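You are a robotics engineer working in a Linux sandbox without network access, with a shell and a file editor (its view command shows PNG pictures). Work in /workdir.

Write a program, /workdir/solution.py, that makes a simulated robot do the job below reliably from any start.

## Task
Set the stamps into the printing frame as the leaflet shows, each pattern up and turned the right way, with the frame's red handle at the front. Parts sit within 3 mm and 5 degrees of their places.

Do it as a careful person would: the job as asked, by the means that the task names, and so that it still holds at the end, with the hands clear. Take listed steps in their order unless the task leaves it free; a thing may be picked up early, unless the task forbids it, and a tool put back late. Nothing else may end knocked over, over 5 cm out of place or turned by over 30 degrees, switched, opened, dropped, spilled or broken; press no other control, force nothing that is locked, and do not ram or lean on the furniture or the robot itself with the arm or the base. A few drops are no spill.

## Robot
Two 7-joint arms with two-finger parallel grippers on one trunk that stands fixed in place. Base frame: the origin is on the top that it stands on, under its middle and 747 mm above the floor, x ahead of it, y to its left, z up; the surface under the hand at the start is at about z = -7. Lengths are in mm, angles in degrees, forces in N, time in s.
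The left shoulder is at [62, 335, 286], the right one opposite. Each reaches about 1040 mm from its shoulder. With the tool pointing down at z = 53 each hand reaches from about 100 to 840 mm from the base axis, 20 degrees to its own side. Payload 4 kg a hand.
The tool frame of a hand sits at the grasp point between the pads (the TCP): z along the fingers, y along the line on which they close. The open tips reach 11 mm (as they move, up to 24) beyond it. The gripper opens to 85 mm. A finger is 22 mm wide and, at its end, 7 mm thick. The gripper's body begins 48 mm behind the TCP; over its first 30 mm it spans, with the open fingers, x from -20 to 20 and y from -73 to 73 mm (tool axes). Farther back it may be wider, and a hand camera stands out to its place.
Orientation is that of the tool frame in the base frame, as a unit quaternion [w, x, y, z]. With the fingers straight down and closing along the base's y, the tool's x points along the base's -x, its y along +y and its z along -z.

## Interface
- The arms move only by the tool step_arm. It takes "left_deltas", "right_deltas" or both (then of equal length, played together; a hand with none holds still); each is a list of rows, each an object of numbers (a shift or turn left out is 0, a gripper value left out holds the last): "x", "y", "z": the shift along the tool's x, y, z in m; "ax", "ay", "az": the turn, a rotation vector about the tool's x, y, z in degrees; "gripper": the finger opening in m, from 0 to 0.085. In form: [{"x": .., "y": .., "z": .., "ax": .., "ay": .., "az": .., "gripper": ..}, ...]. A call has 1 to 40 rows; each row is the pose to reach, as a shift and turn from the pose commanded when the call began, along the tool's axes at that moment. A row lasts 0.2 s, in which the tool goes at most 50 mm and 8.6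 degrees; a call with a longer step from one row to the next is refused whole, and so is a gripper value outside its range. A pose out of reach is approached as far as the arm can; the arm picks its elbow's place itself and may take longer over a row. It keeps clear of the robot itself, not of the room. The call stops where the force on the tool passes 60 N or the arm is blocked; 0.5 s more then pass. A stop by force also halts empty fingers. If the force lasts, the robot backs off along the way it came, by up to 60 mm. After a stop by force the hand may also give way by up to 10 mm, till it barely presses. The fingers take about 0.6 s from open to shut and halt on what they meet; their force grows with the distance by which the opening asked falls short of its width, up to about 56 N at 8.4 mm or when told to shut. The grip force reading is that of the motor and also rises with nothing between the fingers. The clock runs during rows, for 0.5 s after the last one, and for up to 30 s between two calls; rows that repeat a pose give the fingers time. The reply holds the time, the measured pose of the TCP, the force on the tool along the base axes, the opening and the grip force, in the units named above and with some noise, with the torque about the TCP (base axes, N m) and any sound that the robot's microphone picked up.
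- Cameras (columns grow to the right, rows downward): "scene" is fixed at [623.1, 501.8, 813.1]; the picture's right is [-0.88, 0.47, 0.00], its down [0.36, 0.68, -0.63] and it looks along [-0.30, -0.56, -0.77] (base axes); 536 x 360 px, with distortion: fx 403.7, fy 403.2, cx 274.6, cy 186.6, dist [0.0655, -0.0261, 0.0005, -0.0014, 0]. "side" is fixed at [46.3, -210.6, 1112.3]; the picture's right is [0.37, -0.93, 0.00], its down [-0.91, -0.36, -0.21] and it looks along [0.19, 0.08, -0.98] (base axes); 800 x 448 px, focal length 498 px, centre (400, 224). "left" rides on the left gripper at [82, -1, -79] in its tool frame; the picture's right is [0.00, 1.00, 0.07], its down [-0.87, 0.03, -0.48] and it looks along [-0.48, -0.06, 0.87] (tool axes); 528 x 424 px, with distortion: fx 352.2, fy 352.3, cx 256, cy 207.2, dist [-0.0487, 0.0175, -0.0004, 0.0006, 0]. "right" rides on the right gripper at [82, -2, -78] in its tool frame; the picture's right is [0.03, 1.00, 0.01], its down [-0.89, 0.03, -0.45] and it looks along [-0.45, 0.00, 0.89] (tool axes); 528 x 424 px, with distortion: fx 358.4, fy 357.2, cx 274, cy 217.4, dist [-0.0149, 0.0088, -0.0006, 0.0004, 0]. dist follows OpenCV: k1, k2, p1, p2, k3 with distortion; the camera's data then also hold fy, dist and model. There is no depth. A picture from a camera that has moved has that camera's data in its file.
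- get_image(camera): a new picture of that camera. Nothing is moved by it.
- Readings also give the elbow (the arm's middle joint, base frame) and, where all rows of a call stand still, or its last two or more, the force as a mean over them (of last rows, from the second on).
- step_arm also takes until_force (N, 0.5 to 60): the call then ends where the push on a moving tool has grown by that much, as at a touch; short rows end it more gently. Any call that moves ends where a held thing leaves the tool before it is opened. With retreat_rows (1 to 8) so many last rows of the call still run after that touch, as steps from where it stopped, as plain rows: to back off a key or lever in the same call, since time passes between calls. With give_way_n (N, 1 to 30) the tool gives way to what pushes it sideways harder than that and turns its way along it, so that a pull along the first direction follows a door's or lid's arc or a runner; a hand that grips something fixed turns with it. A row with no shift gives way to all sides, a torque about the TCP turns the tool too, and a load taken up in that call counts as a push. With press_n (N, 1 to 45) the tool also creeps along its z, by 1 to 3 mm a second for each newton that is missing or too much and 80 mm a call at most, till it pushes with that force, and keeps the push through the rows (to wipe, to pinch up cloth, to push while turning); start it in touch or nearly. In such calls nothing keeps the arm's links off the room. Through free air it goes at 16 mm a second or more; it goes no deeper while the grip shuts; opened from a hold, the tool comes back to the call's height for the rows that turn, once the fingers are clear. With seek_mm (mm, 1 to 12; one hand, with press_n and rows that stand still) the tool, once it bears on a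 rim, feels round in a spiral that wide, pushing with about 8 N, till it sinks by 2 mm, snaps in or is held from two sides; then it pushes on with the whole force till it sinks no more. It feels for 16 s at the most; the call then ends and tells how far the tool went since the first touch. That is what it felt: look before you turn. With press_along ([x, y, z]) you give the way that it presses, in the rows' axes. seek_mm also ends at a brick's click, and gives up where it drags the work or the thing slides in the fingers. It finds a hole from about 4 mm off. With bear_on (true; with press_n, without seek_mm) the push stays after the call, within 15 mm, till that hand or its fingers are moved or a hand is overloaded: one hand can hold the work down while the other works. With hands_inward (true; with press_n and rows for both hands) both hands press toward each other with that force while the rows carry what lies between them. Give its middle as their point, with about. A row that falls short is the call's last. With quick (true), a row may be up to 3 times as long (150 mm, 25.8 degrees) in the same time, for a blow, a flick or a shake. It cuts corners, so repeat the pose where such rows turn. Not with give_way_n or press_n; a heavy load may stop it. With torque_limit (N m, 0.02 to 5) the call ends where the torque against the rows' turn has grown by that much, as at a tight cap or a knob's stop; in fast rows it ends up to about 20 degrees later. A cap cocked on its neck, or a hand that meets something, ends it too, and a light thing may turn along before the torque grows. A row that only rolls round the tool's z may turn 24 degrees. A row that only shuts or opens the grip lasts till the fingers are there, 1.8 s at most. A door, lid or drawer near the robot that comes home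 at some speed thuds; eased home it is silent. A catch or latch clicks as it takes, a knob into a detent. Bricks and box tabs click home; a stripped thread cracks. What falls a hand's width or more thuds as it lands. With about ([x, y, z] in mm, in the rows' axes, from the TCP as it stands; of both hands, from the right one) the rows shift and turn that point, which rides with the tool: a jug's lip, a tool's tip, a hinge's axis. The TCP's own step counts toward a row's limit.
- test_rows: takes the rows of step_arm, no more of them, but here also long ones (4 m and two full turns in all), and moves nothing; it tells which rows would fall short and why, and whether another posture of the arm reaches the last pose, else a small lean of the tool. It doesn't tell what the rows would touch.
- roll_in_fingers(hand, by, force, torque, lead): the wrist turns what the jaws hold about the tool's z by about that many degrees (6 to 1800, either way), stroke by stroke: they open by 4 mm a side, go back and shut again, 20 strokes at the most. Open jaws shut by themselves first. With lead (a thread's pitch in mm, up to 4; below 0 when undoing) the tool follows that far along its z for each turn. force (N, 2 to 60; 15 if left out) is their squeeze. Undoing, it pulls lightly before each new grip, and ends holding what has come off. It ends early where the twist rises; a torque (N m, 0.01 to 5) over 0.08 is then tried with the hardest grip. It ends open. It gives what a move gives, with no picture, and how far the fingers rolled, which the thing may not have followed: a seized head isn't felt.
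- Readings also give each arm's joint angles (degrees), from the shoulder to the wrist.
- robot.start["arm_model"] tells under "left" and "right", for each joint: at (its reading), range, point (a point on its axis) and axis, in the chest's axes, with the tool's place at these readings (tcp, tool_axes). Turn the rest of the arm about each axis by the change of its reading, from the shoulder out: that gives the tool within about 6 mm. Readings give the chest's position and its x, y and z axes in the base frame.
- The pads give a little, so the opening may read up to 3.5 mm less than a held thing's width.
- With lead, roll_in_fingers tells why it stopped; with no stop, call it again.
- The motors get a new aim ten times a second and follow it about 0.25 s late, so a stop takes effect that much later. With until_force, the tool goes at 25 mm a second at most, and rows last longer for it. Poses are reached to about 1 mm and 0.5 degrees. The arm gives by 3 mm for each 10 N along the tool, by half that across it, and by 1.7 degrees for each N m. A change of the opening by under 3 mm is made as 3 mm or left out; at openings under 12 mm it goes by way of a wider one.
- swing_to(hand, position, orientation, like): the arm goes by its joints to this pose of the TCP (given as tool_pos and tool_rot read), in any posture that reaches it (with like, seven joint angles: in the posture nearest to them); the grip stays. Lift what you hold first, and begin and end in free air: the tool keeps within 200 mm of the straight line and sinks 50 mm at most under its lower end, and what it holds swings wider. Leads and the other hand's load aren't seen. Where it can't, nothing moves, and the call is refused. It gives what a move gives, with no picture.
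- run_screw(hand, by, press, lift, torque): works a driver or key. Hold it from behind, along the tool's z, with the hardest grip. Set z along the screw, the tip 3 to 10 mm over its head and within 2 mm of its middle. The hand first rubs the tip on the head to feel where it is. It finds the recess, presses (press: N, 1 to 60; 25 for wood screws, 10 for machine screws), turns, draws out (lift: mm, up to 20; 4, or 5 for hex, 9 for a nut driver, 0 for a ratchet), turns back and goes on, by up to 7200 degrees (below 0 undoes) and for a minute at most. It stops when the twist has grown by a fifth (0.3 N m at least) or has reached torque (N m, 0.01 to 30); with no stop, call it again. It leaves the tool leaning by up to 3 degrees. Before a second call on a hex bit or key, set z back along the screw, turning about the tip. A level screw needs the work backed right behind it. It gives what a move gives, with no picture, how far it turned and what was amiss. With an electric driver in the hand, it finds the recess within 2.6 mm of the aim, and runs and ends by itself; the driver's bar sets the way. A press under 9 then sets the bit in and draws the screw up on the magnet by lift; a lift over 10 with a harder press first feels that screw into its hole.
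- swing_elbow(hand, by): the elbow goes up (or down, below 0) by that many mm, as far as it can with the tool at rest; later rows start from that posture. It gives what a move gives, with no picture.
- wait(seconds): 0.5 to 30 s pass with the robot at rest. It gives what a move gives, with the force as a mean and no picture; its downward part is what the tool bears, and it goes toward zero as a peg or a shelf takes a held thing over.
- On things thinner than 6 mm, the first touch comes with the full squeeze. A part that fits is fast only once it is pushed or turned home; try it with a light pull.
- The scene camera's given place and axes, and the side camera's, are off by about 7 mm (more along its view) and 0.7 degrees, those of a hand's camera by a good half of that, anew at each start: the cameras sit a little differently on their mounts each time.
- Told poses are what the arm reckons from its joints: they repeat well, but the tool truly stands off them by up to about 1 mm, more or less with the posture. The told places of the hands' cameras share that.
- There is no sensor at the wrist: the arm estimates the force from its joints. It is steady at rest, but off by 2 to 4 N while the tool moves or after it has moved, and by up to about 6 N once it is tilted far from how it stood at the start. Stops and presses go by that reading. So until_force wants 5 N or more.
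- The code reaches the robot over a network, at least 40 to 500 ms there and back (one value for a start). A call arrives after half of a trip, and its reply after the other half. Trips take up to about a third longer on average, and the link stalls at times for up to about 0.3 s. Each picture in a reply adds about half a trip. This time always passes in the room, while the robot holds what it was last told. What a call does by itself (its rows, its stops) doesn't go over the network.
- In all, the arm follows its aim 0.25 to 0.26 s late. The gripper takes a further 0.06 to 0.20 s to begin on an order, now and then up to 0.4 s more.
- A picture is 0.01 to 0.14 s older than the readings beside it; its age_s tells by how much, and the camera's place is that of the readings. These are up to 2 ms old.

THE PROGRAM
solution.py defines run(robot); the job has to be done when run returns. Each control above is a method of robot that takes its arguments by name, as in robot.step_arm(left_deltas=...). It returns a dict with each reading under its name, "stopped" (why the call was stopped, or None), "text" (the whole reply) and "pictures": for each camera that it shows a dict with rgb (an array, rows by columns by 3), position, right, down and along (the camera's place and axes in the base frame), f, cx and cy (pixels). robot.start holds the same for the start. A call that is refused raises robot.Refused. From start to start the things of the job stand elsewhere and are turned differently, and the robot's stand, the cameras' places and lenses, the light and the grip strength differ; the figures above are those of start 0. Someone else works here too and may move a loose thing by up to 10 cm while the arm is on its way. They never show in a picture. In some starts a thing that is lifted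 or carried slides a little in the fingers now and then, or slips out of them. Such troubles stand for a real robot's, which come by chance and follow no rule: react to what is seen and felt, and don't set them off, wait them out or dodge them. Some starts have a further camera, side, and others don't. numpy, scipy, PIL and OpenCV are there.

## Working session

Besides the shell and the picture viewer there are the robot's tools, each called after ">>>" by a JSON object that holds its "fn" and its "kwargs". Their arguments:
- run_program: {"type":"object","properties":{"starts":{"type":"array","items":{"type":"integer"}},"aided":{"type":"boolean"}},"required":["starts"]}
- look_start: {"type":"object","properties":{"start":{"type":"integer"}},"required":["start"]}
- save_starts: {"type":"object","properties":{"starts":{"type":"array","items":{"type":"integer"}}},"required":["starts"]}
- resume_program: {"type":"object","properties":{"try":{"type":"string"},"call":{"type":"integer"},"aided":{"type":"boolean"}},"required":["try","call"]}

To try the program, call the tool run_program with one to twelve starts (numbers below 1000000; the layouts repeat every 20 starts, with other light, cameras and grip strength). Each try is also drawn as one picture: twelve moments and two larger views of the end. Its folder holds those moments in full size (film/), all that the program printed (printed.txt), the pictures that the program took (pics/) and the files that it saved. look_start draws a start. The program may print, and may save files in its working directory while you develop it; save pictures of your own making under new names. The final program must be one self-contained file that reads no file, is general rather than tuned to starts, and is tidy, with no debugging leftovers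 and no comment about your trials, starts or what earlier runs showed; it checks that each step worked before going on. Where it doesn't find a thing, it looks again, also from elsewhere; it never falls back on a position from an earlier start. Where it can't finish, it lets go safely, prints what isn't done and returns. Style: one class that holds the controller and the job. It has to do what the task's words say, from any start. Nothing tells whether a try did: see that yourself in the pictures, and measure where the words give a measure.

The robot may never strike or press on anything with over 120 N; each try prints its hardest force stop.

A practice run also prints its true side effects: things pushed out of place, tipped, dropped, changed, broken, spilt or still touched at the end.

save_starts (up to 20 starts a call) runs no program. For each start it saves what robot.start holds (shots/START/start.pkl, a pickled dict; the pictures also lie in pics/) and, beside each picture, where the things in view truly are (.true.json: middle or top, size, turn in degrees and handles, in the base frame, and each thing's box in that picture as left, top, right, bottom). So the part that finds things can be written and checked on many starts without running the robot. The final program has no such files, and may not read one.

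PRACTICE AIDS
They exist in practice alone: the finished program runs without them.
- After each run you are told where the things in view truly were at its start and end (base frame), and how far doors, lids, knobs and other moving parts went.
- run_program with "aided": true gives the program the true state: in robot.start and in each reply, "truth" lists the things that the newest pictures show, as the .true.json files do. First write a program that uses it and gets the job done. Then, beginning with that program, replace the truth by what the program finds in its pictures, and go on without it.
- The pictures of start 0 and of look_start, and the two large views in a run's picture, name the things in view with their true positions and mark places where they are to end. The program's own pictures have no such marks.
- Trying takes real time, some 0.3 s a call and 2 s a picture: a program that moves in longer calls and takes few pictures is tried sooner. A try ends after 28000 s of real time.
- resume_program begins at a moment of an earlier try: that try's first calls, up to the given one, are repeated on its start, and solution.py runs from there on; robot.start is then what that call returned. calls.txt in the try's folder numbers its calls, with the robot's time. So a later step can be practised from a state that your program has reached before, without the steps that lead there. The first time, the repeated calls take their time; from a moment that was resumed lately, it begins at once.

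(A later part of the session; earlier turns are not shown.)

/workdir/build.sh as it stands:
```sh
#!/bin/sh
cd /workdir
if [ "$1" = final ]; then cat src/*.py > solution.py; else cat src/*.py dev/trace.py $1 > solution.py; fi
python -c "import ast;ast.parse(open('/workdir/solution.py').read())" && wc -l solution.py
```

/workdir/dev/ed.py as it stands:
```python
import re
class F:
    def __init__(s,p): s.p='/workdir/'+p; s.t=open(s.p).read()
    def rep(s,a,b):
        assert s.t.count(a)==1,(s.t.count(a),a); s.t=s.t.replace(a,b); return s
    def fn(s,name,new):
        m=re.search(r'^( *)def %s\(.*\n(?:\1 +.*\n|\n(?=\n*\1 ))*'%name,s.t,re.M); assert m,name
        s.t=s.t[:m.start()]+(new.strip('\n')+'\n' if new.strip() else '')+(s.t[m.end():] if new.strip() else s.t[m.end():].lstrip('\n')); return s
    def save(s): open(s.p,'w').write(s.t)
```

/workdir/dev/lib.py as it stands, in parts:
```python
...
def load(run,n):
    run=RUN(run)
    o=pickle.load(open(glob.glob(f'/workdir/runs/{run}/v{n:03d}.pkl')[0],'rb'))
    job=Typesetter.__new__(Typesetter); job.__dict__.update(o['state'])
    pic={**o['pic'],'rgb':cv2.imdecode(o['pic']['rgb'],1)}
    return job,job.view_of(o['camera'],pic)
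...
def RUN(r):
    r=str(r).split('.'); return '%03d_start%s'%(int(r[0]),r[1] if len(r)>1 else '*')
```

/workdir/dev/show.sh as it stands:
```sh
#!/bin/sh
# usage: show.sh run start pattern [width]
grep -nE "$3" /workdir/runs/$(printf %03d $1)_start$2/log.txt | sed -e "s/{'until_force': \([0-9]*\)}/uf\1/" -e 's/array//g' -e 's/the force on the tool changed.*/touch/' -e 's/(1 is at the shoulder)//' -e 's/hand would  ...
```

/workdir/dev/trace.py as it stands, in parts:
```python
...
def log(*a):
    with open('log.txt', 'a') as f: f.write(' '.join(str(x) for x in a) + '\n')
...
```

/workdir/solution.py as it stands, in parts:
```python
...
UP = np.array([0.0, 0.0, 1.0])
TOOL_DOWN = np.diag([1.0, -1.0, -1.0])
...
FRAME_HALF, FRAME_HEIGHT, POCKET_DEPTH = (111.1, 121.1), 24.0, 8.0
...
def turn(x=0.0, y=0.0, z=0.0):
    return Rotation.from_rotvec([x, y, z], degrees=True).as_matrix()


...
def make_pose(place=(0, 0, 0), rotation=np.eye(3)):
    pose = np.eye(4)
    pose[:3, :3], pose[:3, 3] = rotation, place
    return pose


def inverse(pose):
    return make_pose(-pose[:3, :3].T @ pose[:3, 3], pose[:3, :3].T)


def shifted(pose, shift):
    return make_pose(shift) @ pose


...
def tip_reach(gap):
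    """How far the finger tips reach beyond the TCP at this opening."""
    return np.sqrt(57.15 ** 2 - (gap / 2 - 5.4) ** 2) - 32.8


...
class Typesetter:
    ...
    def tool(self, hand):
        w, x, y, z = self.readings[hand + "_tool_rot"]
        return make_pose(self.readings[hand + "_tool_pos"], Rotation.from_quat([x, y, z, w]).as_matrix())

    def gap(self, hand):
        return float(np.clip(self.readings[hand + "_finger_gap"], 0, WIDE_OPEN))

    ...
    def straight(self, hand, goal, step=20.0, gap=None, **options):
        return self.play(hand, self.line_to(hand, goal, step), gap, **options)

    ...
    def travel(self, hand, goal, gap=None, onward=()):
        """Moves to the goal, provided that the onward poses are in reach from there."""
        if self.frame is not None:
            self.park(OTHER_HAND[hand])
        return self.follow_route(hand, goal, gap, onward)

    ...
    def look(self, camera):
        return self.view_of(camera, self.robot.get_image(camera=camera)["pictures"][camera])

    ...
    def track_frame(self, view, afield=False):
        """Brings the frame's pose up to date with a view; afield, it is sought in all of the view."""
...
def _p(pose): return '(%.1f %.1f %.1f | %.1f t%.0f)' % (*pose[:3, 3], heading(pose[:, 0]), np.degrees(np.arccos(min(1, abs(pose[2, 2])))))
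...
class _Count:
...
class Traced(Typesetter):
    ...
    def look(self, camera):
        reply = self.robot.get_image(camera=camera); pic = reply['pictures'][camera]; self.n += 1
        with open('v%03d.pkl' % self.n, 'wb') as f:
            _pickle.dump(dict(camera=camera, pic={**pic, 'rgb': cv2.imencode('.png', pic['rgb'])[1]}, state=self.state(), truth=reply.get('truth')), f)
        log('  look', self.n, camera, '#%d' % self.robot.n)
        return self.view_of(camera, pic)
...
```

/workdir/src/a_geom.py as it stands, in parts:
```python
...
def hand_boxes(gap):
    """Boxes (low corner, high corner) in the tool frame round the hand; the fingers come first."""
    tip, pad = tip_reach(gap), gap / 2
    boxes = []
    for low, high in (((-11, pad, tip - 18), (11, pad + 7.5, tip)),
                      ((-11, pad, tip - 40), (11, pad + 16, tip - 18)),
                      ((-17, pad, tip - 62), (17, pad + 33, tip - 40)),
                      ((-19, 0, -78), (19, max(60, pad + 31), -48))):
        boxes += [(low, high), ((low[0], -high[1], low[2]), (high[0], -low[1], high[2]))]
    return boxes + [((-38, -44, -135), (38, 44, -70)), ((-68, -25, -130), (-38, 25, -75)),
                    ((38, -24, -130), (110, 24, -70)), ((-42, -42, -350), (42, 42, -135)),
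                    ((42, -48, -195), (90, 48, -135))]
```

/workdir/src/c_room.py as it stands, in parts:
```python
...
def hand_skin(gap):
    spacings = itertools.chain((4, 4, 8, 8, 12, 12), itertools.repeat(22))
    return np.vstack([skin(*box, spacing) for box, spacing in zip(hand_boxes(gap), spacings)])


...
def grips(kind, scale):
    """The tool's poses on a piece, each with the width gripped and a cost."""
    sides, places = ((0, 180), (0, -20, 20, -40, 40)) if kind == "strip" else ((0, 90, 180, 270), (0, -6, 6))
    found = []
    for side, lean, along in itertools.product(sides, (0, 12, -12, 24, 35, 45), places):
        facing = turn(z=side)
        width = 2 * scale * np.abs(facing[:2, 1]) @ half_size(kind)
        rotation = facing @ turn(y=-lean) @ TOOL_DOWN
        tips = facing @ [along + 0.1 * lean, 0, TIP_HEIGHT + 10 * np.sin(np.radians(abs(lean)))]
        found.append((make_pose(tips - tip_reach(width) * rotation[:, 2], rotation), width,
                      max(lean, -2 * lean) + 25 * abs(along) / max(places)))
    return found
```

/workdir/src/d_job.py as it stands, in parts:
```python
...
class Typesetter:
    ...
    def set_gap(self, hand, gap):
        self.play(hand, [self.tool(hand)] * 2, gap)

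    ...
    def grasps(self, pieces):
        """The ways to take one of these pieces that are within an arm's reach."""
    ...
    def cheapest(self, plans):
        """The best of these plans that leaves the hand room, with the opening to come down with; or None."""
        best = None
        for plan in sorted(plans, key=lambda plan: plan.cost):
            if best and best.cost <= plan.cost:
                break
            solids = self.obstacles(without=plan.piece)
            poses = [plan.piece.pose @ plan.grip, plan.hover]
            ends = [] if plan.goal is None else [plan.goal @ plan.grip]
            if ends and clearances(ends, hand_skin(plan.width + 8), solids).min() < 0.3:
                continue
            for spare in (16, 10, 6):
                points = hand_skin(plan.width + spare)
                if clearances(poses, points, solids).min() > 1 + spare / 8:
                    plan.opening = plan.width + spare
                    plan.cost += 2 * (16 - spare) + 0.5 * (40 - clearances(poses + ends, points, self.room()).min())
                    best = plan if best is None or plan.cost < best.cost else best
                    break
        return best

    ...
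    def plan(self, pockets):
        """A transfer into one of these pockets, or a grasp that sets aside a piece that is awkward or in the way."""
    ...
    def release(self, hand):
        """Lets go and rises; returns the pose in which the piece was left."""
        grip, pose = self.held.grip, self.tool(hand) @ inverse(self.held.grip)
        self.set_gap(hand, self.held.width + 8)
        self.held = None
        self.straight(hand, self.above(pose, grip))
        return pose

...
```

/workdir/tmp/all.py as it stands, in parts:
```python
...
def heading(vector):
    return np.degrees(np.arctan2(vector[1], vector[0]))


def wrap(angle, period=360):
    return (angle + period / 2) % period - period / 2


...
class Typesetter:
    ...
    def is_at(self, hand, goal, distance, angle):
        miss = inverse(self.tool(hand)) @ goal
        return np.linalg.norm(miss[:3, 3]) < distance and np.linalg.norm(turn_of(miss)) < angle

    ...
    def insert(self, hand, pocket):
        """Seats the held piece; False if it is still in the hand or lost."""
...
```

```bash
cd /workdir && dev/show.sh 13 8 'PICKFAIL' | head -3; n=$(grep -n PICKFAIL runs/013_start8/log.txt | head -1 | cut -d: -f1); sed -n "$((n-22)),$((n+14))p" runs/013_start8/log.txt | cut -c1-230; python - <<'E'
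import pickle
d=pickle.load(open('/workdir/shots/8/start.pkl','rb'))
print(d['arm_model']['right'])
E
```

```text
408:PICKFAIL diamond
  frame q 0.88 n 160 [-0.3 0.8 0.3 0.2 0.4 0.2]
WAYIN
   play #300 t=498 l 18 (268.4 -216.0 54.5 | -89.8 t12) e [-0.1 -0.5 1.0 0.4 0.2 0.2] F [1.2, 0.8, 1.7] gap 35.5 j7 14.5 {'until_force': 22}  
   play #301 t=499 l 3 (268.3 -216.5 49.2 | -89.6 t11) e [-0.1 0.2 1.2 -0.1 -0.1 0.0] F [-0.6, 1.3, 4.6] gap 35.5 j7 14.3 {'until_force': 10}  
   play #302 t=500 l 2 (268.2 -216.3 50.4 | -89.6 t12) e [0.0 0.1 0.0 0.0 0.0 0.0] F [1.2, -2.5, 1.1] gap 44.0 j7 14.3   
   play #303 t=502 l 3 (268.2 -216.3 92.1 | -89.6 t12) e [0.6 0.2 -1.6 -0.0 0.0 -0.0] F [0.3, -1.0, -0.3] gap 44.0 j7 14.7   
insert 14 held False
  look 57 left #304
  frame q 0.92 n 199 [0.5 -0.2 -0.1 -0.1 0.0 0.2]
seat 14 q 0.77 l 0.98 [0.4 0.0 -1.0 0.0 0.0 -0.1]
 plan diamond (155.0 -370.6 -0.3 | 72.2 t0) left pocket None cost 94 spare 6 (17.8 -0.0 33.3 | 180.0 t45) 0.6s
   UNREACH left 7 (160.5 -353.7 33.0 | -107.8 t45) left hand would fall short: row 6, 7 (row 6: the arm would meet the robot's body; short by 9.0 mm and 2.0 degrees; no clear posture reaches the last pose from here; it do
  NOROUTE left (160.5 -353.7 90.3 | -107.8 t45) 0.7s
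 plan diamond (155.0 -370.6 -0.3 | 72.2 t0) right pocket None cost 97 spare 10 (-11.8 0.0 33.3 | 0.0 t45) 0.6s
   play #307 t=507 l 12 (173.0 219.6 260.2 | -10.4 t6) e [-0.9 0.0 -1.5 -0.4 -0.1 0.2] F [1.1, -2.0, -0.6] gap 44.0 j7 -24.5   
   play #308 t=510 l 11 (85.3 618.9 415.8 | 62.0 t0) e [1.3 -0.9 1.5 0.1 -0.2 -0.0] F [0.0, -2.4, -0.2] gap 44.0 j7 -23.6   
   play #310 t=515 r 18 (151.4 -381.8 90.3 | 72.2 t45) e [1.1 -0.2 0.0 0.0 -0.2 -0.2] F [0.2, 0.8, 0.0] gap 44.0 j7 174.9   
  look 58 right #311
 plan diamond (154.3 -371.3 -0.4 | 72.2 t0) right pocket None cost 65 spare 10 (-11.8 0.0 33.3 | 0.0 t45) 0.5s
   play #312 t=517 r 2 (150.7 -382.5 51.2 | 72.2 t45) e [0.6 -0.0 14.1 0.1 -0.1 0.3] F [0.3, 0.8, 1.0] gap 44.0 j7 175.3   
   play #313 t=519 r 7 (150.7 -382.5 32.9 | 72.2 t45) e [0.5 -0.1 19.3 0.0 -0.0 0.3] F [-0.4, 0.7, 0.6] gap 44.0 j7 176.0 {'until_force': 12}  
   play #314 t=520 r 2 (150.7 -382.5 90.3 | 72.2 t45) e [0.5 -0.1 -38.0 0.0 -0.0 0.3] F [-0.5, 0.7, 0.5] gap 44.0 j7 176.0   
PICKFAIL diamond
 plan None 0.6s
SEARCH {'diamond': 1}
   play #316 t=523 r 10 (215.9 -175.9 267.9 | 88.2 t35) e [1.0 0.7 -1.3 -0.3 0.2 -0.4] F [0.9, -0.1, 0.0] gap 85.1 j7 142.3   
   elbow t=526 [  11. -134.  655.] [ -51. -247.  683.] j7 124.8 
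   play #318 t=528 r 9 (159.9 -3.6 209.1 | 100.0 t28) e [-0.4 -0.3 0.2 -0.1 -0.1 0.3] F [0.4, 0.9, -0.3] gap 85.1 j7 100.8   
  look 59 right #319
   play #321 t=533 r 8 (343.6 -235.5 209.0 | 100.0 t28) e [-0.1 -0.7 -0.9 0.1 0.2 0.2] F [0.2, 0.7, -0.1] gap 85.1 j7 153.3   
  look 60 right #322
  frame q 0.99 n 846 [1.0 -0.2 -0.8 0.1 -0.3 -0.1]
  frame q 0.99 n 851 [1.0 -0.2 -0.8 0.1 -0.3 -0.1]
  NOFRAME
  NOFRAME
final 0 q 0.97 l 0.98 [0.5 0.1 -0.1 0.0 -0.0 0.4]
final 1 q 0.76 l 0.98 [0.4 -0.1 -0.0 0.0 -0.0 0.1]
{'at': [-5.43, 18.94, -42.31, 86.23, 12.88, 79.74, 142.44], 'range': [[-175.0, 175.0], [-126.0, 126.0], [-175.0, 175.0], [2.0, 145.0], [-175.0, 175.0], [-117.0, 117.0], [-175.0, 175.0]], 'point': [[60.0, -330.0, -128.3], [59.5, -335.4, 0.0], [126.9, -348.2, 199.0], [191.2, -349.5, 399.4], [350.1, -219.2, 363.9], [432.6, -155.5, 345.1], [432.7, -155.4, 177.6]], 'axis': [[0.0, 0.0, 1.0], [0.0946, 0.9955, 0.0], [-0.3231, 0.0307, -0.9459], [-0.564, 0.7964, 0.2185], [-0.7796, -0.6007, 0.1772], [-0.6105, 0.792, -0.001], [-0.0014, 0.0002, 1.0]], 'slides': [False, False, False, False, False, False, False], 'tcp': [432.9, -155.4, 35.6], 'tool_axes': [[-1.0, -0.0011, -0.0014], [-0.0011, 1.0, -0.0002], [0.0014, -0.0002, -1.0]]}
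```

```bash
cd /workdir && ls runs/013_start8 | grep -v pkl; ls runs/013_start8/film; ls runs
```

```text
calls.txt
film
film.png
log.txt
pics
printed.txt
solution.py
00_0s.png
01_29s.png
02_68s.png
03_92s.png
04_119s.png
05_152s.png
06_210s.png
07_263s.png
08_329s.png
09_408s.png
10_507s.png
11_617s.png
002_start1
003_start0
005_start17
006_start0
007_start0
008_start0
009_start0
010_start13
010_start2
010_start3
010_start7
011_start13
011_start3
012_start18
012_start2
012_start3
012_start7
013_start1
013_start10
013_start11
013_start4
013_start5
013_start6
013_start8
013_start9
```

View /workdir/runs/013_start8/film.png

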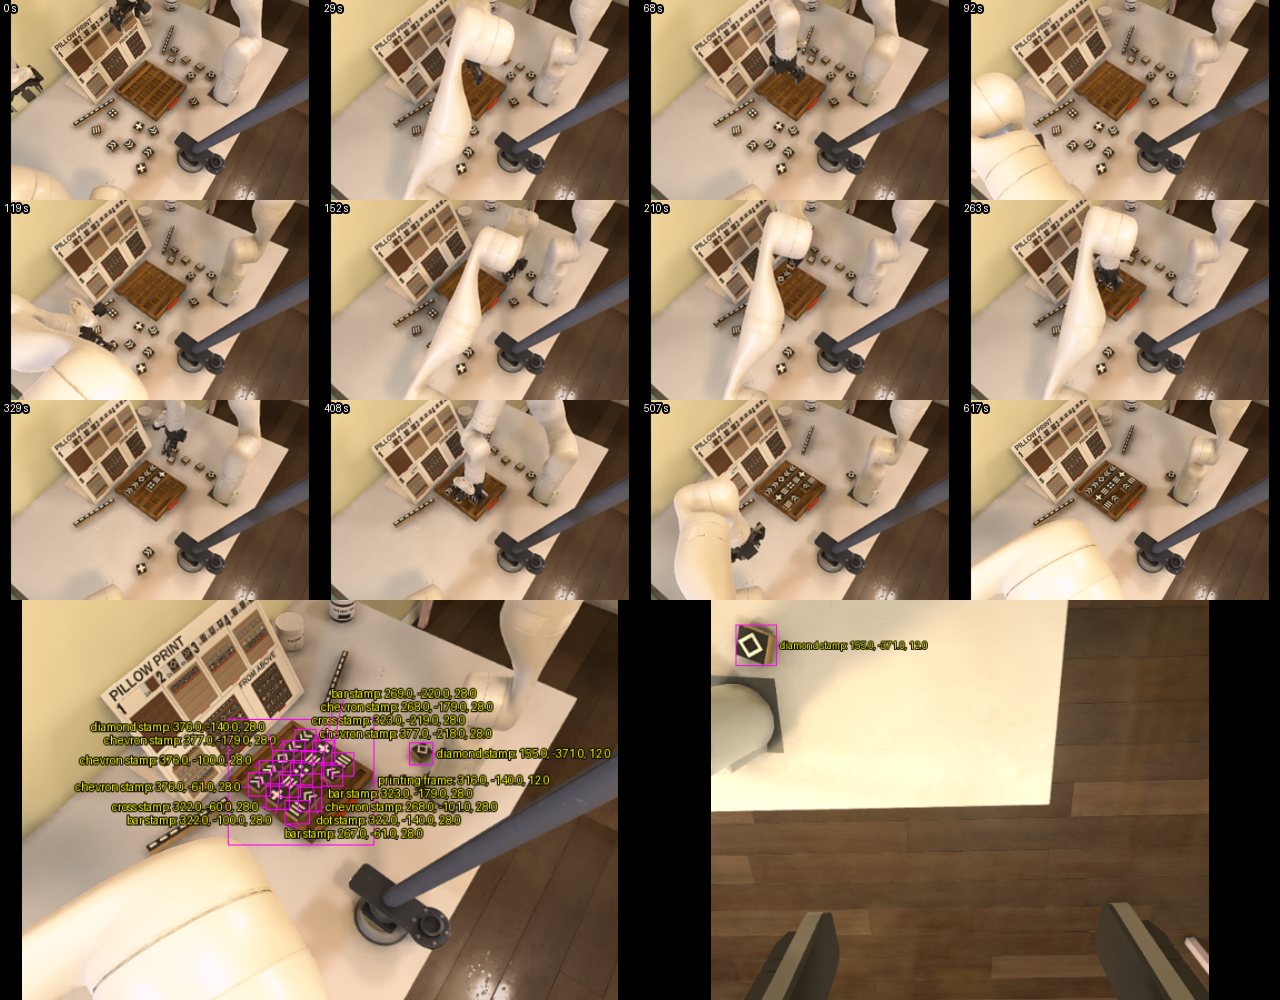

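```bash
cd /workdir && cat > dev/t16.py <<'E'
import sys; sys.path.insert(0,'/workdir/dev')
from lib import *
import os
def truth(s):
    T={}
    for f in glob.glob(f'/workdir/shots/{s}/**/*.true.json',recursive=True):
        d=json.load(open(f)); d=d if isinstance(d,list) else d.get('things',d)
        for t in d:
            p=t.get('middle') or t.get('top'); T[(t['name'],tuple(np.round(p)))]=t
    return list(T.values())
if __name__=='__main__':
    print(truth(8)[0])
    for s in sorted(map(int,os.listdir('/workdir/shots')),key=lambda s:(s%20,s)):
        T=truth(s); out=[]
        for t in T:
            if 'stamp' not in t['name']: continue
            p=np.array(t.get('middle') or t['top'])
            for n,c in (('L',(60,330)),('R',(60,-330)),('M',(0,0))):
                v=p[:2]-c; r=np.linalg.norm(v)
                if r<150: out.append('%s r%.0f th%.0f rel%.0f'%(n,r,heading(v),wrap(t.get('turn',0)-heading(v),90)))
        print(s,sum('stamp' in t['name'] for t in T),'; '.join(out))
E
python dev/t16.py
```

```text
AttributeError: 'NoneType' object has no attribute 'rint'

The above exception was the direct cause of the following exception:

Traceback (most recent call last):
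  File "/workdir/dev/t16.py", line 12, in <module>
    print(truth(8)[0])
          ~~~~~^^^
  File "/workdir/dev/t16.py", line 9, in truth
    p=t.get('middle') or t.get('top'); T[(t['name'],tuple(np.round(p)))]=t
                                                          ~~~~~~~~^^^
TypeError: loop of ufunc does not support argument 0 of type NoneType which has no callable rint method
```

```bash
cd /workdir && f=$(ls shots/8/pics/*scene*.true.json); head -c 700 $f
```

```text
{"time_s": 0.0, "things": [{"name": "printing frame", "centre": [316.0, -140.0, 12.0], "size": [219.0, 251.0, 24.0], "yaw": -89.0, "tilt": 0, "foot_top_z": [0.0, 24.0], "box": [185, 107, 316, 219]}, {"name": "chevron stamp", "centre": [133.0, -203.0, 12.0], "size": [36.0, 36.0, 25.0], "yaw": 155.0, "tilt": 0, "foot_top_z": [0.0, 25.0], "box": [318, 175, 339, 196]}, {"name": "chevron stamp", "centre": [178.0, 11.0, 12.0], "size": [36.0, 36.0, 25.0], "yaw": 157.0, "tilt": 0, "foot_top_z": [0.0, 25.0], "box": [246, 226, 267, 249]}, {"name": "diamond stamp", "centre": [155.0, -371.0, 12.0], "size": [36.0, 36.0, 25.0], "yaw": 162.0, "tilt": 0, "foot_top_z": [0.0, 25.0], "box": [348, 128, 369, 148
```

```bash
cd /workdir && sed -i "s/t.get('middle') or t.get('top')/t.get('centre') or [0,0,0]/; s/t.get('middle') or t\['top'\]/t['centre']/; s/t.get('turn',0)/t['yaw']/" dev/t16.py && python dev/t16.py | tail -n +2
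```

```text
0 15 M r134 th-9 rel-12
20 15 M r134 th-9 rel-12
1 15 R r115 th27 rel-23; M r123 th-52 rel45
21 15 R r115 th27 rel-23; M r123 th-52 rel45
2 15 
22 15 
42 15 
62 15 
3 15 R r104 th30 rel-4; L r113 th-35 rel0; R r119 th-37 rel-7; M r145 th49 rel38
1003 15 R r104 th30 rel-4; L r113 th-35 rel0; R r119 th-37 rel-7; M r145 th49 rel38
4 15 R r121 th19 rel-15; R r95 th86 rel-39
5004 15 R r121 th19 rel-15; R r95 th86 rel-39
5 15 R r111 th30 rel12; L r137 th-16 rel-38; M r134 th38 rel-33; L r138 th-69 rel9
6 15 M r107 th-32 rel27; L r114 th-46 rel-27; R r143 th40 rel42
7 15 R r130 th56 rel39; M r133 th12 rel-25; L r98 th-77 rel6; L r89 th-25 rel32
8 15 R r146 th60 rel5; R r103 th-23 rel5
9 15 L r119 th-87 rel3; L r131 th-10 rel-27; M r133 th66 rel12; R r140 th36 rel35
10 15 L r108 th-43 rel5; M r141 th27 rel37; R r118 th41 rel24; R r149 th19 rel14
11 15 L r105 th9 rel-19; L r143 th-30 rel25; L r131 th-57 rel-20
12 15 M r131 th-17 rel38; R r140 th-14 rel-42
13 15 M r95 th-22 rel-31; M r133 th59 rel30; R r88 th12 rel11; R r133 th69 rel-40
14 15 R r112 th94 rel-2; R r99 th0 rel-16
15 15 L r94 th-56 rel26
16 15 R r91 th49 rel-44; L r98 th17 rel26; L r105 th-18 rel39
123456 15 R r91 th49 rel-44; L r98 th17 rel26; L r105 th-18 rel40
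17 15 R r118 th17 rel-6; M r150 th20 rel-13
77777 15 R r118 th17 rel-6; M r150 th20 rel-13
18 15 L r141 th-83 rel-20; R r119 th19 rel13; R r142 th55 rel-14
999998 15 L r141 th-83 rel-20; R r119 th19 rel13; R r142 th55 rel-14
19 15 L r95 th-46 rel-37; R r117 th12 rel-27; R r117 th59 rel-34
```

```bash
cd /workdir && for s in 1 5; do grep -n -B6 PICKFAIL runs/013_start$s/log.txt | grep -v -E 'look|--' | sed -e "s/{'until_force': \([0-9]*\)}/uf\1/" -e 's/the force on the tool changed.*/touch/' | cut -c1-190 | head -34; done
```

```text
438-   play #322 t=496 l 17 (249.2 117.5 89.0 | -10.8 t0) e [0.0 -0.7 0.0 -0.1 0.4 0.3] F [1.1, 2.0, 0.2] gap 47.9 j7 -24.4   
440- plan bar (248.3 117.8 -1.0 | 79.2 t0) left pocket 14 cost -0 spare 10 (0.0 0.0 32.7 | -90.0 t0) 0.0s
441-   play #324 t=497 l 2 (248.3 117.8 52.1 | -10.8 t0) e [-0.2 1.1 0.2 0.1 -0.0 -0.2] F [1.0, 0.4, 0.2] gap 47.9 j7 -20.9   
442-   play #325 t=499 l 5 (248.3 117.8 31.7 | -10.8 t0) e [0.2 0.0 8.4 -0.1 0.0 -0.2] F [1.1, 0.7, 2.1] gap 47.9 j7 -19.9 uf12 stopped in row 5 (left hand): touch
443-   play #326 t=500 l 3 (248.3 117.8 89.0 | -10.8 t0) e [-0.1 0.2 0.0 -0.2 -0.2 0.2] F [-0.2, 1.1, 0.0] gap 47.9 j7 -24.7   
444:PICKFAIL bar
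447-   play #329 t=507 l 13 (248.3 117.8 89.0 | 169.2 t0) e [0.3 -1.1 0.5 -0.1 0.1 0.0] F [1.6, 0.5, 0.4] gap 47.9 j7 110.9   
449- plan bar (247.9 117.8 -0.8 | 79.2 t0) left pocket 14 cost 9 spare 10 (0.0 0.0 32.7 | 90.0 t0) 0.0s
450-   play #331 t=508 l 2 (247.9 117.8 52.3 | 169.2 t0) e [-0.7 0.6 -0.9 -0.1 0.4 0.2] F [1.9, -0.5, 0.4] gap 47.9 j7 103.1   
451-   play #332 t=510 l 4 (247.9 117.8 31.9 | 169.2 t0) e [-0.0 1.1 8.0 -0.1 -0.3 0.2] F [0.2, 0.7, 1.7] gap 47.9 j7 99.8 uf12 stopped in row 4 (left hand): touch
452-   play #333 t=511 l 3 (247.9 117.8 89.0 | 169.2 t0) e [-0.3 -0.6 0.7 0.5 0.1 0.2] F [2.6, 1.1, 0.1] gap 47.9 j7 109.6   
453:PICKFAIL bar
456-   play #336 t=518 l 13 (251.4 117.2 90.6 | -10.8 t12) e [-0.5 0.1 0.5 -0.0 -0.3 -0.0] F [0.0, 1.2, 0.5] gap 47.9 j7 -18.4   
458- plan bar (248.1 117.8 -1.2 | 79.2 t0) left pocket 14 cost 24 spare 10 (-0.0 -3.5 34.2 | -90.0 t12) 0.0s
459-   play #338 t=519 l 2 (251.6 117.1 53.5 | -10.8 t12) e [-0.3 1.3 -0.8 0.0 0.3 -0.0] F [1.0, 0.9, -0.8] gap 47.9 j7 -15.5   
460-   play #339 t=521 l 4 (251.6 117.1 33.1 | -10.8 t12) e [0.6 -0.7 8.0 -0.1 0.2 -0.0] F [-0.1, 1.9, 1.6] gap 47.9 j7 -14.8 uf12 stopped in row 4 (left hand): touch
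461-   play #340 t=522 l 3 (251.6 117.1 90.6 | -10.8 t12) e [-0.7 0.5 0.3 0.0 0.1 -0.0] F [0.5, 0.0, -1.4] gap 47.9 j7 -18.2   
462:PICKFAIL bar
467- plan bar (248.1 117.5 -0.8 | 79.2 t0) left pocket 14 cost 24 spare 10 (-0.0 -3.5 34.2 | 90.0 t12) 0.0s
468-   play #345 t=530 l 2 (251.6 116.8 53.8 | 169.2 t12) e [-1.2 1.0 0.4 -0.1 0.2 -0.1] F [1.1, 0.5, 0.4] gap 47.9 j7 119.0   
469-   play #346 t=531 l 1 (251.6 116.8 53.8 | 169.2 t12) e [0.7 -0.6 0.5 0.3 0.1 0.3] F [0.9, -0.6, 0.3] gap 47.9 j7 118.4   
470-   play #347 t=532 l 5 (251.6 116.8 33.4 | 169.2 t12) e [0.1 0.4 7.4 -0.2 0.0 -0.2] F [0.3, 0.1, 2.0] gap 47.9 j7 117.7 uf12 stopped in row 5 (left hand): touch
471-   play #348 t=534 l 3 (251.6 116.8 90.6 | 169.2 t12) e [-0.2 -0.8 -0.1 0.2 -0.3 -0.1] F [1.2, 0.6, -0.6] gap 47.9 j7 121.1   
472:PICKFAIL bar
478-   play #355 t=551 r 16 (248.1 117.5 89.0 | 169.2 t0) e [0.5 0.2 0.4 -0.1 0.1 -0.1] F [-0.2, 1.0, -0.6] gap 47.3 j7 76.0   
480- plan bar (249.3 117.0 -1.0 | 78.9 t0) right pocket 14 cost -0 spare 10 (0.0 0.0 32.7 | 90.0 t0) 0.0s
481-   play #357 t=552 r 2 (249.3 117.0 52.0 | 168.9 t0) e [0.7 -0.1 0.4 0.1 -0.2 -0.0] F [0.3, 1.3, -0.7] gap 47.3 j7 73.7   
482-   play #358 t=554 r 5 (249.3 117.0 31.6 | 168.9 t0) e [0.2 0.7 8.4 -0.0 -0.3 0.1] F [0.0, 0.8, -0.4] gap 47.3 j7 72.8 uf12 stopped in row 5 (right hand): touch
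483-   play #359 t=556 r 3 (249.3 117.0 89.0 | 168.9 t0) e [-0.5 -1.2 0.1 0.0 0.1 0.1] F [0.1, 1.1, -0.8] gap 47.3 j7 75.8   
484:PICKFAIL bar
214-   play #158 t=268 l 9 (358.0 167.9 82.3 | -10.3 t0) e [-1.0 0.5 -0.6 -0.2 -0.1 0.3] F [0.0, -1.8, -1.7] gap 53.2 j7 -6.3   
216- plan chevron (359.2 167.5 -7.8 | 169.9 t0) left pocket 3 cost -1 spare 16 (0.0 0.0 32.9 | 180.0 t0) 0.1s
217-   play #160 t=270 l 2 (359.2 167.5 44.1 | -10.1 t0) e [0.8 -0.7 -0.2 0.0 0.2 -0.2] F [-1.4, -2.4, 0.0] gap 53.2 j7 -4.3   
218-   play #161 t=272 l 4 (359.2 167.5 25.0 | -10.1 t0) e [0.4 -0.3 3.6 0.8 -0.2 -0.2] F [0.0, -0.5, 8.8] gap 53.2 j7 -4.7 uf12  
219-   play #162 t=273 l 3 (359.2 167.5 82.3 | -10.1 t0) e [-0.1 1.2 -3.1 -0.5 0.0 0.3] F [-0.5, -0.8, -1.1] gap 53.2 j7 -6.0   
220:PICKFAIL chevron
222-   play #164 t=275 l 2 (355.7 168.1 83.9 | -10.1 t12) e [-0.4 0.4 -0.2 -0.3 0.0 -0.1] F [-1.6, -1.1, -3.4] gap 53.2 j7 -11.3   
224- plan chevron (359.0 167.3 -7.8 | 169.9 t0) left pocket 3 cost 1 spare 16 (3.6 -0.0 34.5 | 180.0 t12) 0.1s
225-   play #166 t=277 l 2 (355.5 167.9 45.7 | -10.1 t12) e [-0.5 0.1 -0.7 -0.2 0.1 -0.2] F [-2.6, -0.4, -0.4] gap 53.2 j7 -10.1   
226-   play #167 t=278 l 4 (355.5 167.9 26.7 | -10.1 t12) e [1.0 -0.4 3.2 0.6 -0.1 0.1] F [-1.8, 0.4, 8.4] gap 53.2 j7 -10.5 uf12  
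227-   play #168 t=280 l 3 (355.5 167.9 83.9 | -10.1 t12) e [-0.7 -0.2 -2.4 -0.2 -0.1 0.0] F [-0.2, -0.7, -2.2] gap 53.2 j7 -11.0   
228:PICKFAIL chevron
```

```bash
cd /workdir && cat > dev/mkresume.py <<'E'
"""usage: mkresume.py RUN.START LOOK extra.py -> builds solution.py that resumes with the state of that look; prints the call"""
import sys,base64,os; sys.path.insert(0,'/workdir/dev')
from lib import *
o=pickle.load(open(glob.glob(f'/workdir/runs/{RUN(sys.argv[1])}/v{int(sys.argv[2]):03d}.pkl')[0],'rb'))
b=base64.b64encode(pickle.dumps(o['state'])).decode()
open('/workdir/tmp/extra.py','w').write(f'''
import base64 as _b64
def restore(robot):
    job = Traced.__new__(Traced); job.__dict__.update(_pickle.loads(_b64.b64decode("{b}")))
    job.robot = _Count(robot); job.robot.n = job.calls; job.readings = robot.wait(seconds=0.5); job.robot.n += 1
    return job
'''+open(sys.argv[3]).read())
os.system('/workdir/build.sh tmp/extra.py'); print('call',o['state']['calls'])
E
cat > dev/x_finger.py <<'E'
def run(robot):
    j = restore(robot); hand = 'left'; gap = 48
    for d in (5, 7, 8, 9, 10, 11, 12, 13, 14, 16):
        for k in range(2):
            # finger's outer face toward the frame's left side
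            goal = j.frame @ make_pose((-FRAME_HALF[0] * j.scale - d - gap / 2, -60, tip_reach(gap)), turn(z=-90) @ TOOL_DOWN)
            if k == 0:
                j.travel(hand, shifted(goal, 50 * UP), gap); j.track_frame(j.look(hand))
        j.straight(hand, shifted(goal, 4 * UP), 10); j.straight(hand, shifted(goal, 4 * UP), 10)
        j.straight(hand, shifted(goal, -22 * UP), 1.5, until_force=6)
        m = inverse(j.frame) @ j.tool(hand)
        print(d, 'true d %.1f' % (-m[0, 3] - j.gap(hand) / 2 - FRAME_HALF[0] * j.scale), 'depth %.1f' % (tip_reach(gap) - m[2, 3]), j.readings['left_contact_force'], _p(j.frame))
        j.straight(hand, shifted(goal, 50 * UP))
E
python dev/mkresume.py 13.8 57 dev/x_finger.py
```

```text
1594 solution.py
call 304
```

>>> {"fn": "resume_program", "kwargs": {"try": "013_start8", "call": 304}}

```text
start 8: the program ran to its end; ended at 592 s after 71 calls; force stops 0; side effects: none; picture: runs/014_start8/film.png
truly, at the start (base frame, mm): printing frame middle [316.0, -140.0, 12.0], turned -89.0 degrees; chevron stamp middle [133.0, -203.0, 12.0], turned 155.0 degrees; chevron stamp middle [178.0, 11.0, 12.0], turned 157.0 degrees; diamond stamp middle [155.0, -371.0, 12.0], turned 162.0 degrees; chevron stamp middle [212.0, 115.0, 12.0], turned 174.0 degrees; chevron stamp middle [261.0, 159.0, 12.0], turned -93.0 degrees; cross stamp middle [117.0, 155.0, 12.0], turned -125.0 degrees; bar stamp middle [352.0, -327.0, 12.0], turned -170.0 degrees; dot stamp middle [360.0, 58.0, 12.0], turned -6.0 degrees; bar stamp middle [298.0, -372.0, 12.0], turned -12.0 degrees; cross stamp middle [237.0, 34.0, 12.0], turned 9.0 degrees; bar stamp middle [356.0, 154.0, 12.0], turned 144.0 degrees; chevron stamp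 middle [137.0, 92.0, 12.0], turned -95.0 degrees; diamond stamp middle [223.0, -309.0, 12.0], turned -88.0 degrees; chevron stamp middle [377.0, -387.0, 12.0], turned 0.0 degrees; bar stamp middle [222.0, -381.0, 12.0], turned 172.0 degrees
truly, at the end (base frame, mm): printing frame middle [316.0, -140.0, 12.0], turned -90.0 degrees; chevron stamp middle [376.0, -61.0, 28.0], turned -89.0 degrees; chevron stamp middle [377.0, -179.0, 28.0], turned 91.0 degrees; diamond stamp middle [155.0, -371.0, 12.0], turned 162.0 degrees; chevron stamp middle [377.0, -218.0, 28.0], turned 90.0 degrees; chevron stamp middle [376.0, -100.0, 28.0], turned -90.0 degrees; cross stamp middle [322.0, -60.0, 28.0], turned -90.0 degrees; bar stamp middle [322.0, -100.0, 28.0], turned -90.0 degrees; dot stamp middle [322.0, -140.0, 28.0], turned 0.0 degrees; bar stamp middle [267.0, -61.0, 28.0], turned -180.0 degrees; cross stamp middle [323.0, -219.0, 28.0], turned -90.0 degrees; bar stamp middle [323.0, -179.0, 28.0], turned 90.0 degrees; chevron stamp middle [268.0, -101.0, 28.0], turned 0.0 degrees; diamond stamp middle [376.0, -140.0, 28.0], turned -180.0 degrees; chevron stamp middle [268.0, -179.0, 28.0], turned 0.0 degrees; bar stamp middle [269.0, -220.0, 28.0], turned -180.0 degrees
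5 true d 4.8 depth -0.2 [0.4, -2.0, 0.0] (321.0 -140.5 23.7 | -89.8 t0)
7 true d 7.1 depth 0.8 [1.3, -1.8, 0.1] (321.1 -140.4 23.9 | -89.8 t0)
8 true d 7.8 depth 5.5 [-1.6, -1.3, 2.1] (320.8 -140.4 23.7 | -89.8 t0)
9 true d 8.4 depth 5.9 [0.2, -2.1, -0.9] (321.1 -140.5 23.9 | -89.8 t0)
10 true d 9.1 depth 5.8 [-0.6, -0.8, 1.0] (321.1 -140.6 23.9 | -89.8 t0)
11 true d 10.7 depth 5.9 [0.0, -0.8, -0.8] (321.1 -140.6 23.8 | -89.9 t0)
12 true d 12.4 depth 6.0 [-0.5, -0.7, -0.3] (320.9 -140.5 23.7 | -89.8 t0)
13 true d 14.1 depth 10.5 [-0.6, 0.0, -0.2] (321.1 -140.5 23.7 | -89.8 t0)
14 true d 14.4 depth 22.6 [0.8, -0.3, 0.0] (321.0 -140.6 23.7 | -89.8 t0)
16 true d 16.5 depth 21.8 [0.2, -0.7, -0.9] (320.9 -141.1 23.8 | -89.8 t0)
```

```bash
cd /workdir/dev && python - <<'E'
from ed import *
F('src/a_geom.py').rep("""((-11, pad, tip - 18), (11, pad + 7.5, tip)),
                      ((-11, pad, tip - 40), (11, pad + 16, tip - 18)),""","""((-11, pad, tip - 5.5), (11, pad + 7.2, tip)),
                      ((-11, pad, tip - 40), (11, pad + 14.3, tip - 5.5)),""").save()
F('src/c_room.py').rep("(4, 4, 8, 8, 12, 12)","(4, 4, 4, 4, 12, 12)").rep("(0, 12, -12, 24, 35, 45)","(0, 12, -12, 24, -24, 35, -35, 45)").rep("(0, -6, 6))","(0, -6, 6, -12, 12))").rep("25 * abs(along) / max(places)","abs(along) * (0.6 if kind == \"strip\" else 4)").save()
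F('src/d_job.py').rep("hand_skin(plan.width + 8)","hand_skin(plan.width + 4)").rep("self.set_gap(hand, self.held.width + 8)","self.set_gap(hand, self.held.width + 6)").save()
E
cat > t17.py <<'E'
import sys; sys.path.insert(0,'/workdir/dev')
from lib import *
job,v=load('13.8',57)
job.loose=[]; job.refused=[]
for r in (87,100,120,150):
    for th in (-100,-60,-30,0,30,60,90):
        row=[]
        for rel in range(-45,45,15):
            p=Record(kind='dot',pose=make_pose(np.array([60,-330,job.table])+turn(z=th)@[r,0,0],turn(z=th+rel)))
            G=list(job.grasps([p])); ok=[g for g in G if job.cheapest([Record(**vars(g))])]
            b=job.cheapest(G)
            row.append('%2d %s%+3.0f'%(len(ok),b.hand[0],np.degrees(np.arcsin(b.grip[2,0]))) if b else ' -     ')
        print(r,'%4d'%th,' | '.join(row),flush=True)
E
time python t17.py
```

```text
87 -100  4 r-35 |  7 r+45 |  7 r-35 |  5 r-35 |  5 r-35 |  5 r-35
87  -60  7 r-35 | 10 r-35 |  7 r-35 |  5 r-35 |  5 r-35 | 11 r+45
87  -30 19 l+45 | 23 l+45 | 11 r-35 |  5 r-35 |  5 r-35 | 10 r-35
87    0 20 l+45 | 24 l+45 | 11 l+45 | 18 l-24 | 23 l+45 | 26 l+45
87   30 25 l+45 | 28 l+45 | 22 l+45 | 19 l+45 | 21 l+45 | 25 l+45
87   60 22 l+45 | 16 l+45 | 21 l+45 | 23 l+45 | 23 l+45 | 24 l+45
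87   90 16 l+45 | 19 l+45 | 21 l+45 | 12 l+45 |  6 l+45 | 19 l+45
100 -100  8 r+35 | 11 r+35 | 10 r+45 |  7 r-35 |  5 r-35 |  5 r-35
100  -60 16 r+35 | 16 r+35 | 10 r+45 |  9 r-35 |  9 r-35 | 16 r+35
100  -30 40 l-12 | 40 l+35 | 27 l+45 | 11 r-35 | 10 r+45 | 16 r+35
100    0 40 l-12 | 41 l+35 | 29 l+45 | 28 l-12 | 31 l+35 | 36 l+35
100   30 59 l-12 | 48 l+35 | 42 l+35 | 21 l-12 | 25 l+35 | 45 l+35
100   60 49 l-12 | 30 l+35 | 26 l+35 | 29 l-12 | 48 l+35 | 48 l+35
100   90 32 l-12 | 25 l+35 | 26 l+35 | 18 l+35 | 24 l+45 | 35 l+35
120 -100 13 r+35 | 15 r+35 | 17 r-24 | 14 r-24 |  8 r-24 |  7 r-35
120  -60 26 r+35 | 22 r+35 | 17 r-24 | 39 l+24 | 44 l+24 | 24 l+12
120  -30 27 l +0 | 57 l+12 | 52 l+12 | 56 l+12 | 54 l+12 | 25 l+12
120    0 69 l +0 | 75 l +0 | 69 l +0 | 62 l +0 | 72 l +0 | 67 l +0
120   30 94 l +0 | 80 l +0 | 73 l +0 | 90 l +0 | 84 l +0 | 77 l +0
120   60 74 l +0 | 66 l +0 | 86 l +0 | 99 l +0 | 102 l +0 | 84 l +0
120   90 55 l +0 | 52 l +0 | 81 l +0 | 70 l +0 | 61 l +0 | 63 l +0
150 -100 39 l+35 | 29 r+35 | 25 r+35 | 17 r-24 | 11 r-24 | 15 r+24
150  -60 76 l+24 | 34 r+24 | 25 r-24 | 20 r-24 | 51 l+24 | 59 l+24
150  -30 69 l+12 | 60 l+24 | 63 l+12 | 62 l+12 | 61 l+12 | 54 l+12
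150    0 141 l +0 | 85 l +0 | 81 l +0 | 85 l +0 | 92 l +0 | 118 l +0
150   30 42 l +0 | 27 l +0 | 23 l +0 | 37 l +0 | 36 l +0 | 28 l +0
150   60 125 l +0 | 119 l +0 | 103 l +0 | 115 l +0 | 121 l +0 | 97 l +0
150   90 114 l +0 | 103 l +0 | 73 l +0 | 70 l +0 | 72 l +0 | 72 l +0
real	1m23.496s
user	1m22.991s
sys	0m0.071s
```

```bash
cd /workdir && cat > dev/x_col.py <<'E'
def run(robot):
    j = restore(robot)
    for r in (87, 105):
        for th in (-90, -45, 0, 25, 50, 85):
            row = []
            for rel in (-45, -25, -10, 0, 10, 25):
                p = Record(kind='dot', pose=make_pose(np.array([60, 330, j.table]) + turn(z=th) @ [r, 0, 0], turn(z=th + rel)))
                j.refused = []; s = ''; log('CASE', r, th, rel)
                for n in range(25):
                    b = j.cheapest(j.grasps([p]))
                    if not b: s += 'NONE'; break
                    goal = p.pose @ b.grip
                    if not j.travel(b.hand, b.hover, b.opening, [goal]): s += '.'; continue
                    j.straight(b.hand, goal, 15); ok = j.is_at(b.hand, goal, 3, 2)
                    j.straight(b.hand, b.hover); up = j.is_at(b.hand, b.hover, 5, 2)
                    if ok and up: s += '%s%+.0f' % (b.hand[0], np.degrees(np.arcsin(b.grip[2, 0]))); break
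                    s += 'u' if ok else 'x'; j.refused.append((b.hand, b.hover))
                row.append(s)
            print(r, th, ' | '.join(row))
E
python dev/mkresume.py 13.8 57 dev/x_col.py
```

```text
1600 solution.py
call 304
```

>>> {"fn": "resume_program", "kwargs": {"try": "013_start8", "call": 304}}

```text
start 8: the program ran to its end; ended at 1058 s after 370 calls; force stops 0; side effects: none; picture: runs/015_start8/film.png
truly, at the start (base frame, mm): printing frame middle [316.0, -140.0, 12.0], turned -89.0 degrees; chevron stamp middle [133.0, -203.0, 12.0], turned 155.0 degrees; chevron stamp middle [178.0, 11.0, 12.0], turned 157.0 degrees; diamond stamp middle [155.0, -371.0, 12.0], turned 162.0 degrees; chevron stamp middle [212.0, 115.0, 12.0], turned 174.0 degrees; chevron stamp middle [261.0, 159.0, 12.0], turned -93.0 degrees; cross stamp middle [117.0, 155.0, 12.0], turned -125.0 degrees; bar stamp middle [352.0, -327.0, 12.0], turned -170.0 degrees; dot stamp middle [360.0, 58.0, 12.0], turned -6.0 degrees; bar stamp middle [298.0, -372.0, 12.0], turned -12.0 degrees; cross stamp middle [237.0, 34.0, 12.0], turned 9.0 degrees; bar stamp middle [356.0, 154.0, 12.0], turned 144.0 degrees; chevron stamp middle [137.0, 92.0, 12.0], turned -95.0 degrees; diamond stamp middle [223.0, -309.0, 12.0], turned -88.0 degrees; chevron stamp middle [377.0, -387.0, 12.0], turned 0.0 degrees; bar stamp middle [222.0, -381.0, 12.0], turned 172.0 degrees
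truly, at the end (base frame, mm): printing frame middle [316.0, -140.0, 12.0], turned -90.0 degrees; chevron stamp middle [376.0, -61.0, 28.0], turned -89.0 degrees; chevron stamp middle [377.0, -179.0, 28.0], turned 91.0 degrees; diamond stamp middle [155.0, -371.0, 12.0], turned 162.0 degrees; chevron stamp middle [377.0, -218.0, 28.0], turned 90.0 degrees; chevron stamp middle [376.0, -100.0, 28.0], turned -90.0 degrees; cross stamp middle [322.0, -60.0, 28.0], turned -90.0 degrees; bar stamp middle [322.0, -100.0, 28.0], turned -90.0 degrees; dot stamp middle [322.0, -140.0, 28.0], turned 0.0 degrees; bar stamp middle [267.0, -61.0, 28.0], turned -180.0 degrees; cross stamp middle [323.0, -219.0, 28.0], turned -90.0 degrees; bar stamp middle [323.0, -179.0, 28.0], turned 90.0 degrees; chevron stamp middle [268.0, -101.0, 28.0], turned 0.0 degrees; diamond stamp middle [376.0, -140.0, 28.0], turned -180.0 degrees; chevron stamp middle [268.0, -179.0, 28.0], turned 0.0 degrees; bar stamp middle [269.0, -220.0, 28.0], turned -180.0 degrees
87 -90 r+45 | r+45 | r+45 | r+45 | r+45 | r+45
87 -45 r+45 | r+45 | r+45 | r+45 | r+45 | r+45
87 0 r+45 | r+45 | r+45 | r-24 | r-24 | ..r+45
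87 25 ...r+45 | l-35 | l-35 | l-35 | l-35 | l-35
87 50 .l-35 | l-35 | l-35 | l-35 | l-35 | l-35
87 85 ul-35 | l-35 | l-35 | l-35 | l-35 | l-35
105 -90 r+24 | r+24 | r+35 | r+35 | r+35 | r+35
105 -45 r-12 | r+24 | r-12 | r-12 | r-12 | r-12
105 0 r+24 | r-12 | r-12 | r-12 | r-12 | r+24
105 25 r+24 | l+35 | l+45 | l-35 | l+45 | r+24
105 50 l+35 | l+35 | l+45 | l-35 | ...r+45 | l+35
105 85 l+35 | l-35 | l-35 | l-35 | l+45 | l+35
```

```bash
cd /workdir && ./build.sh
```

```text
1575 solution.py
```

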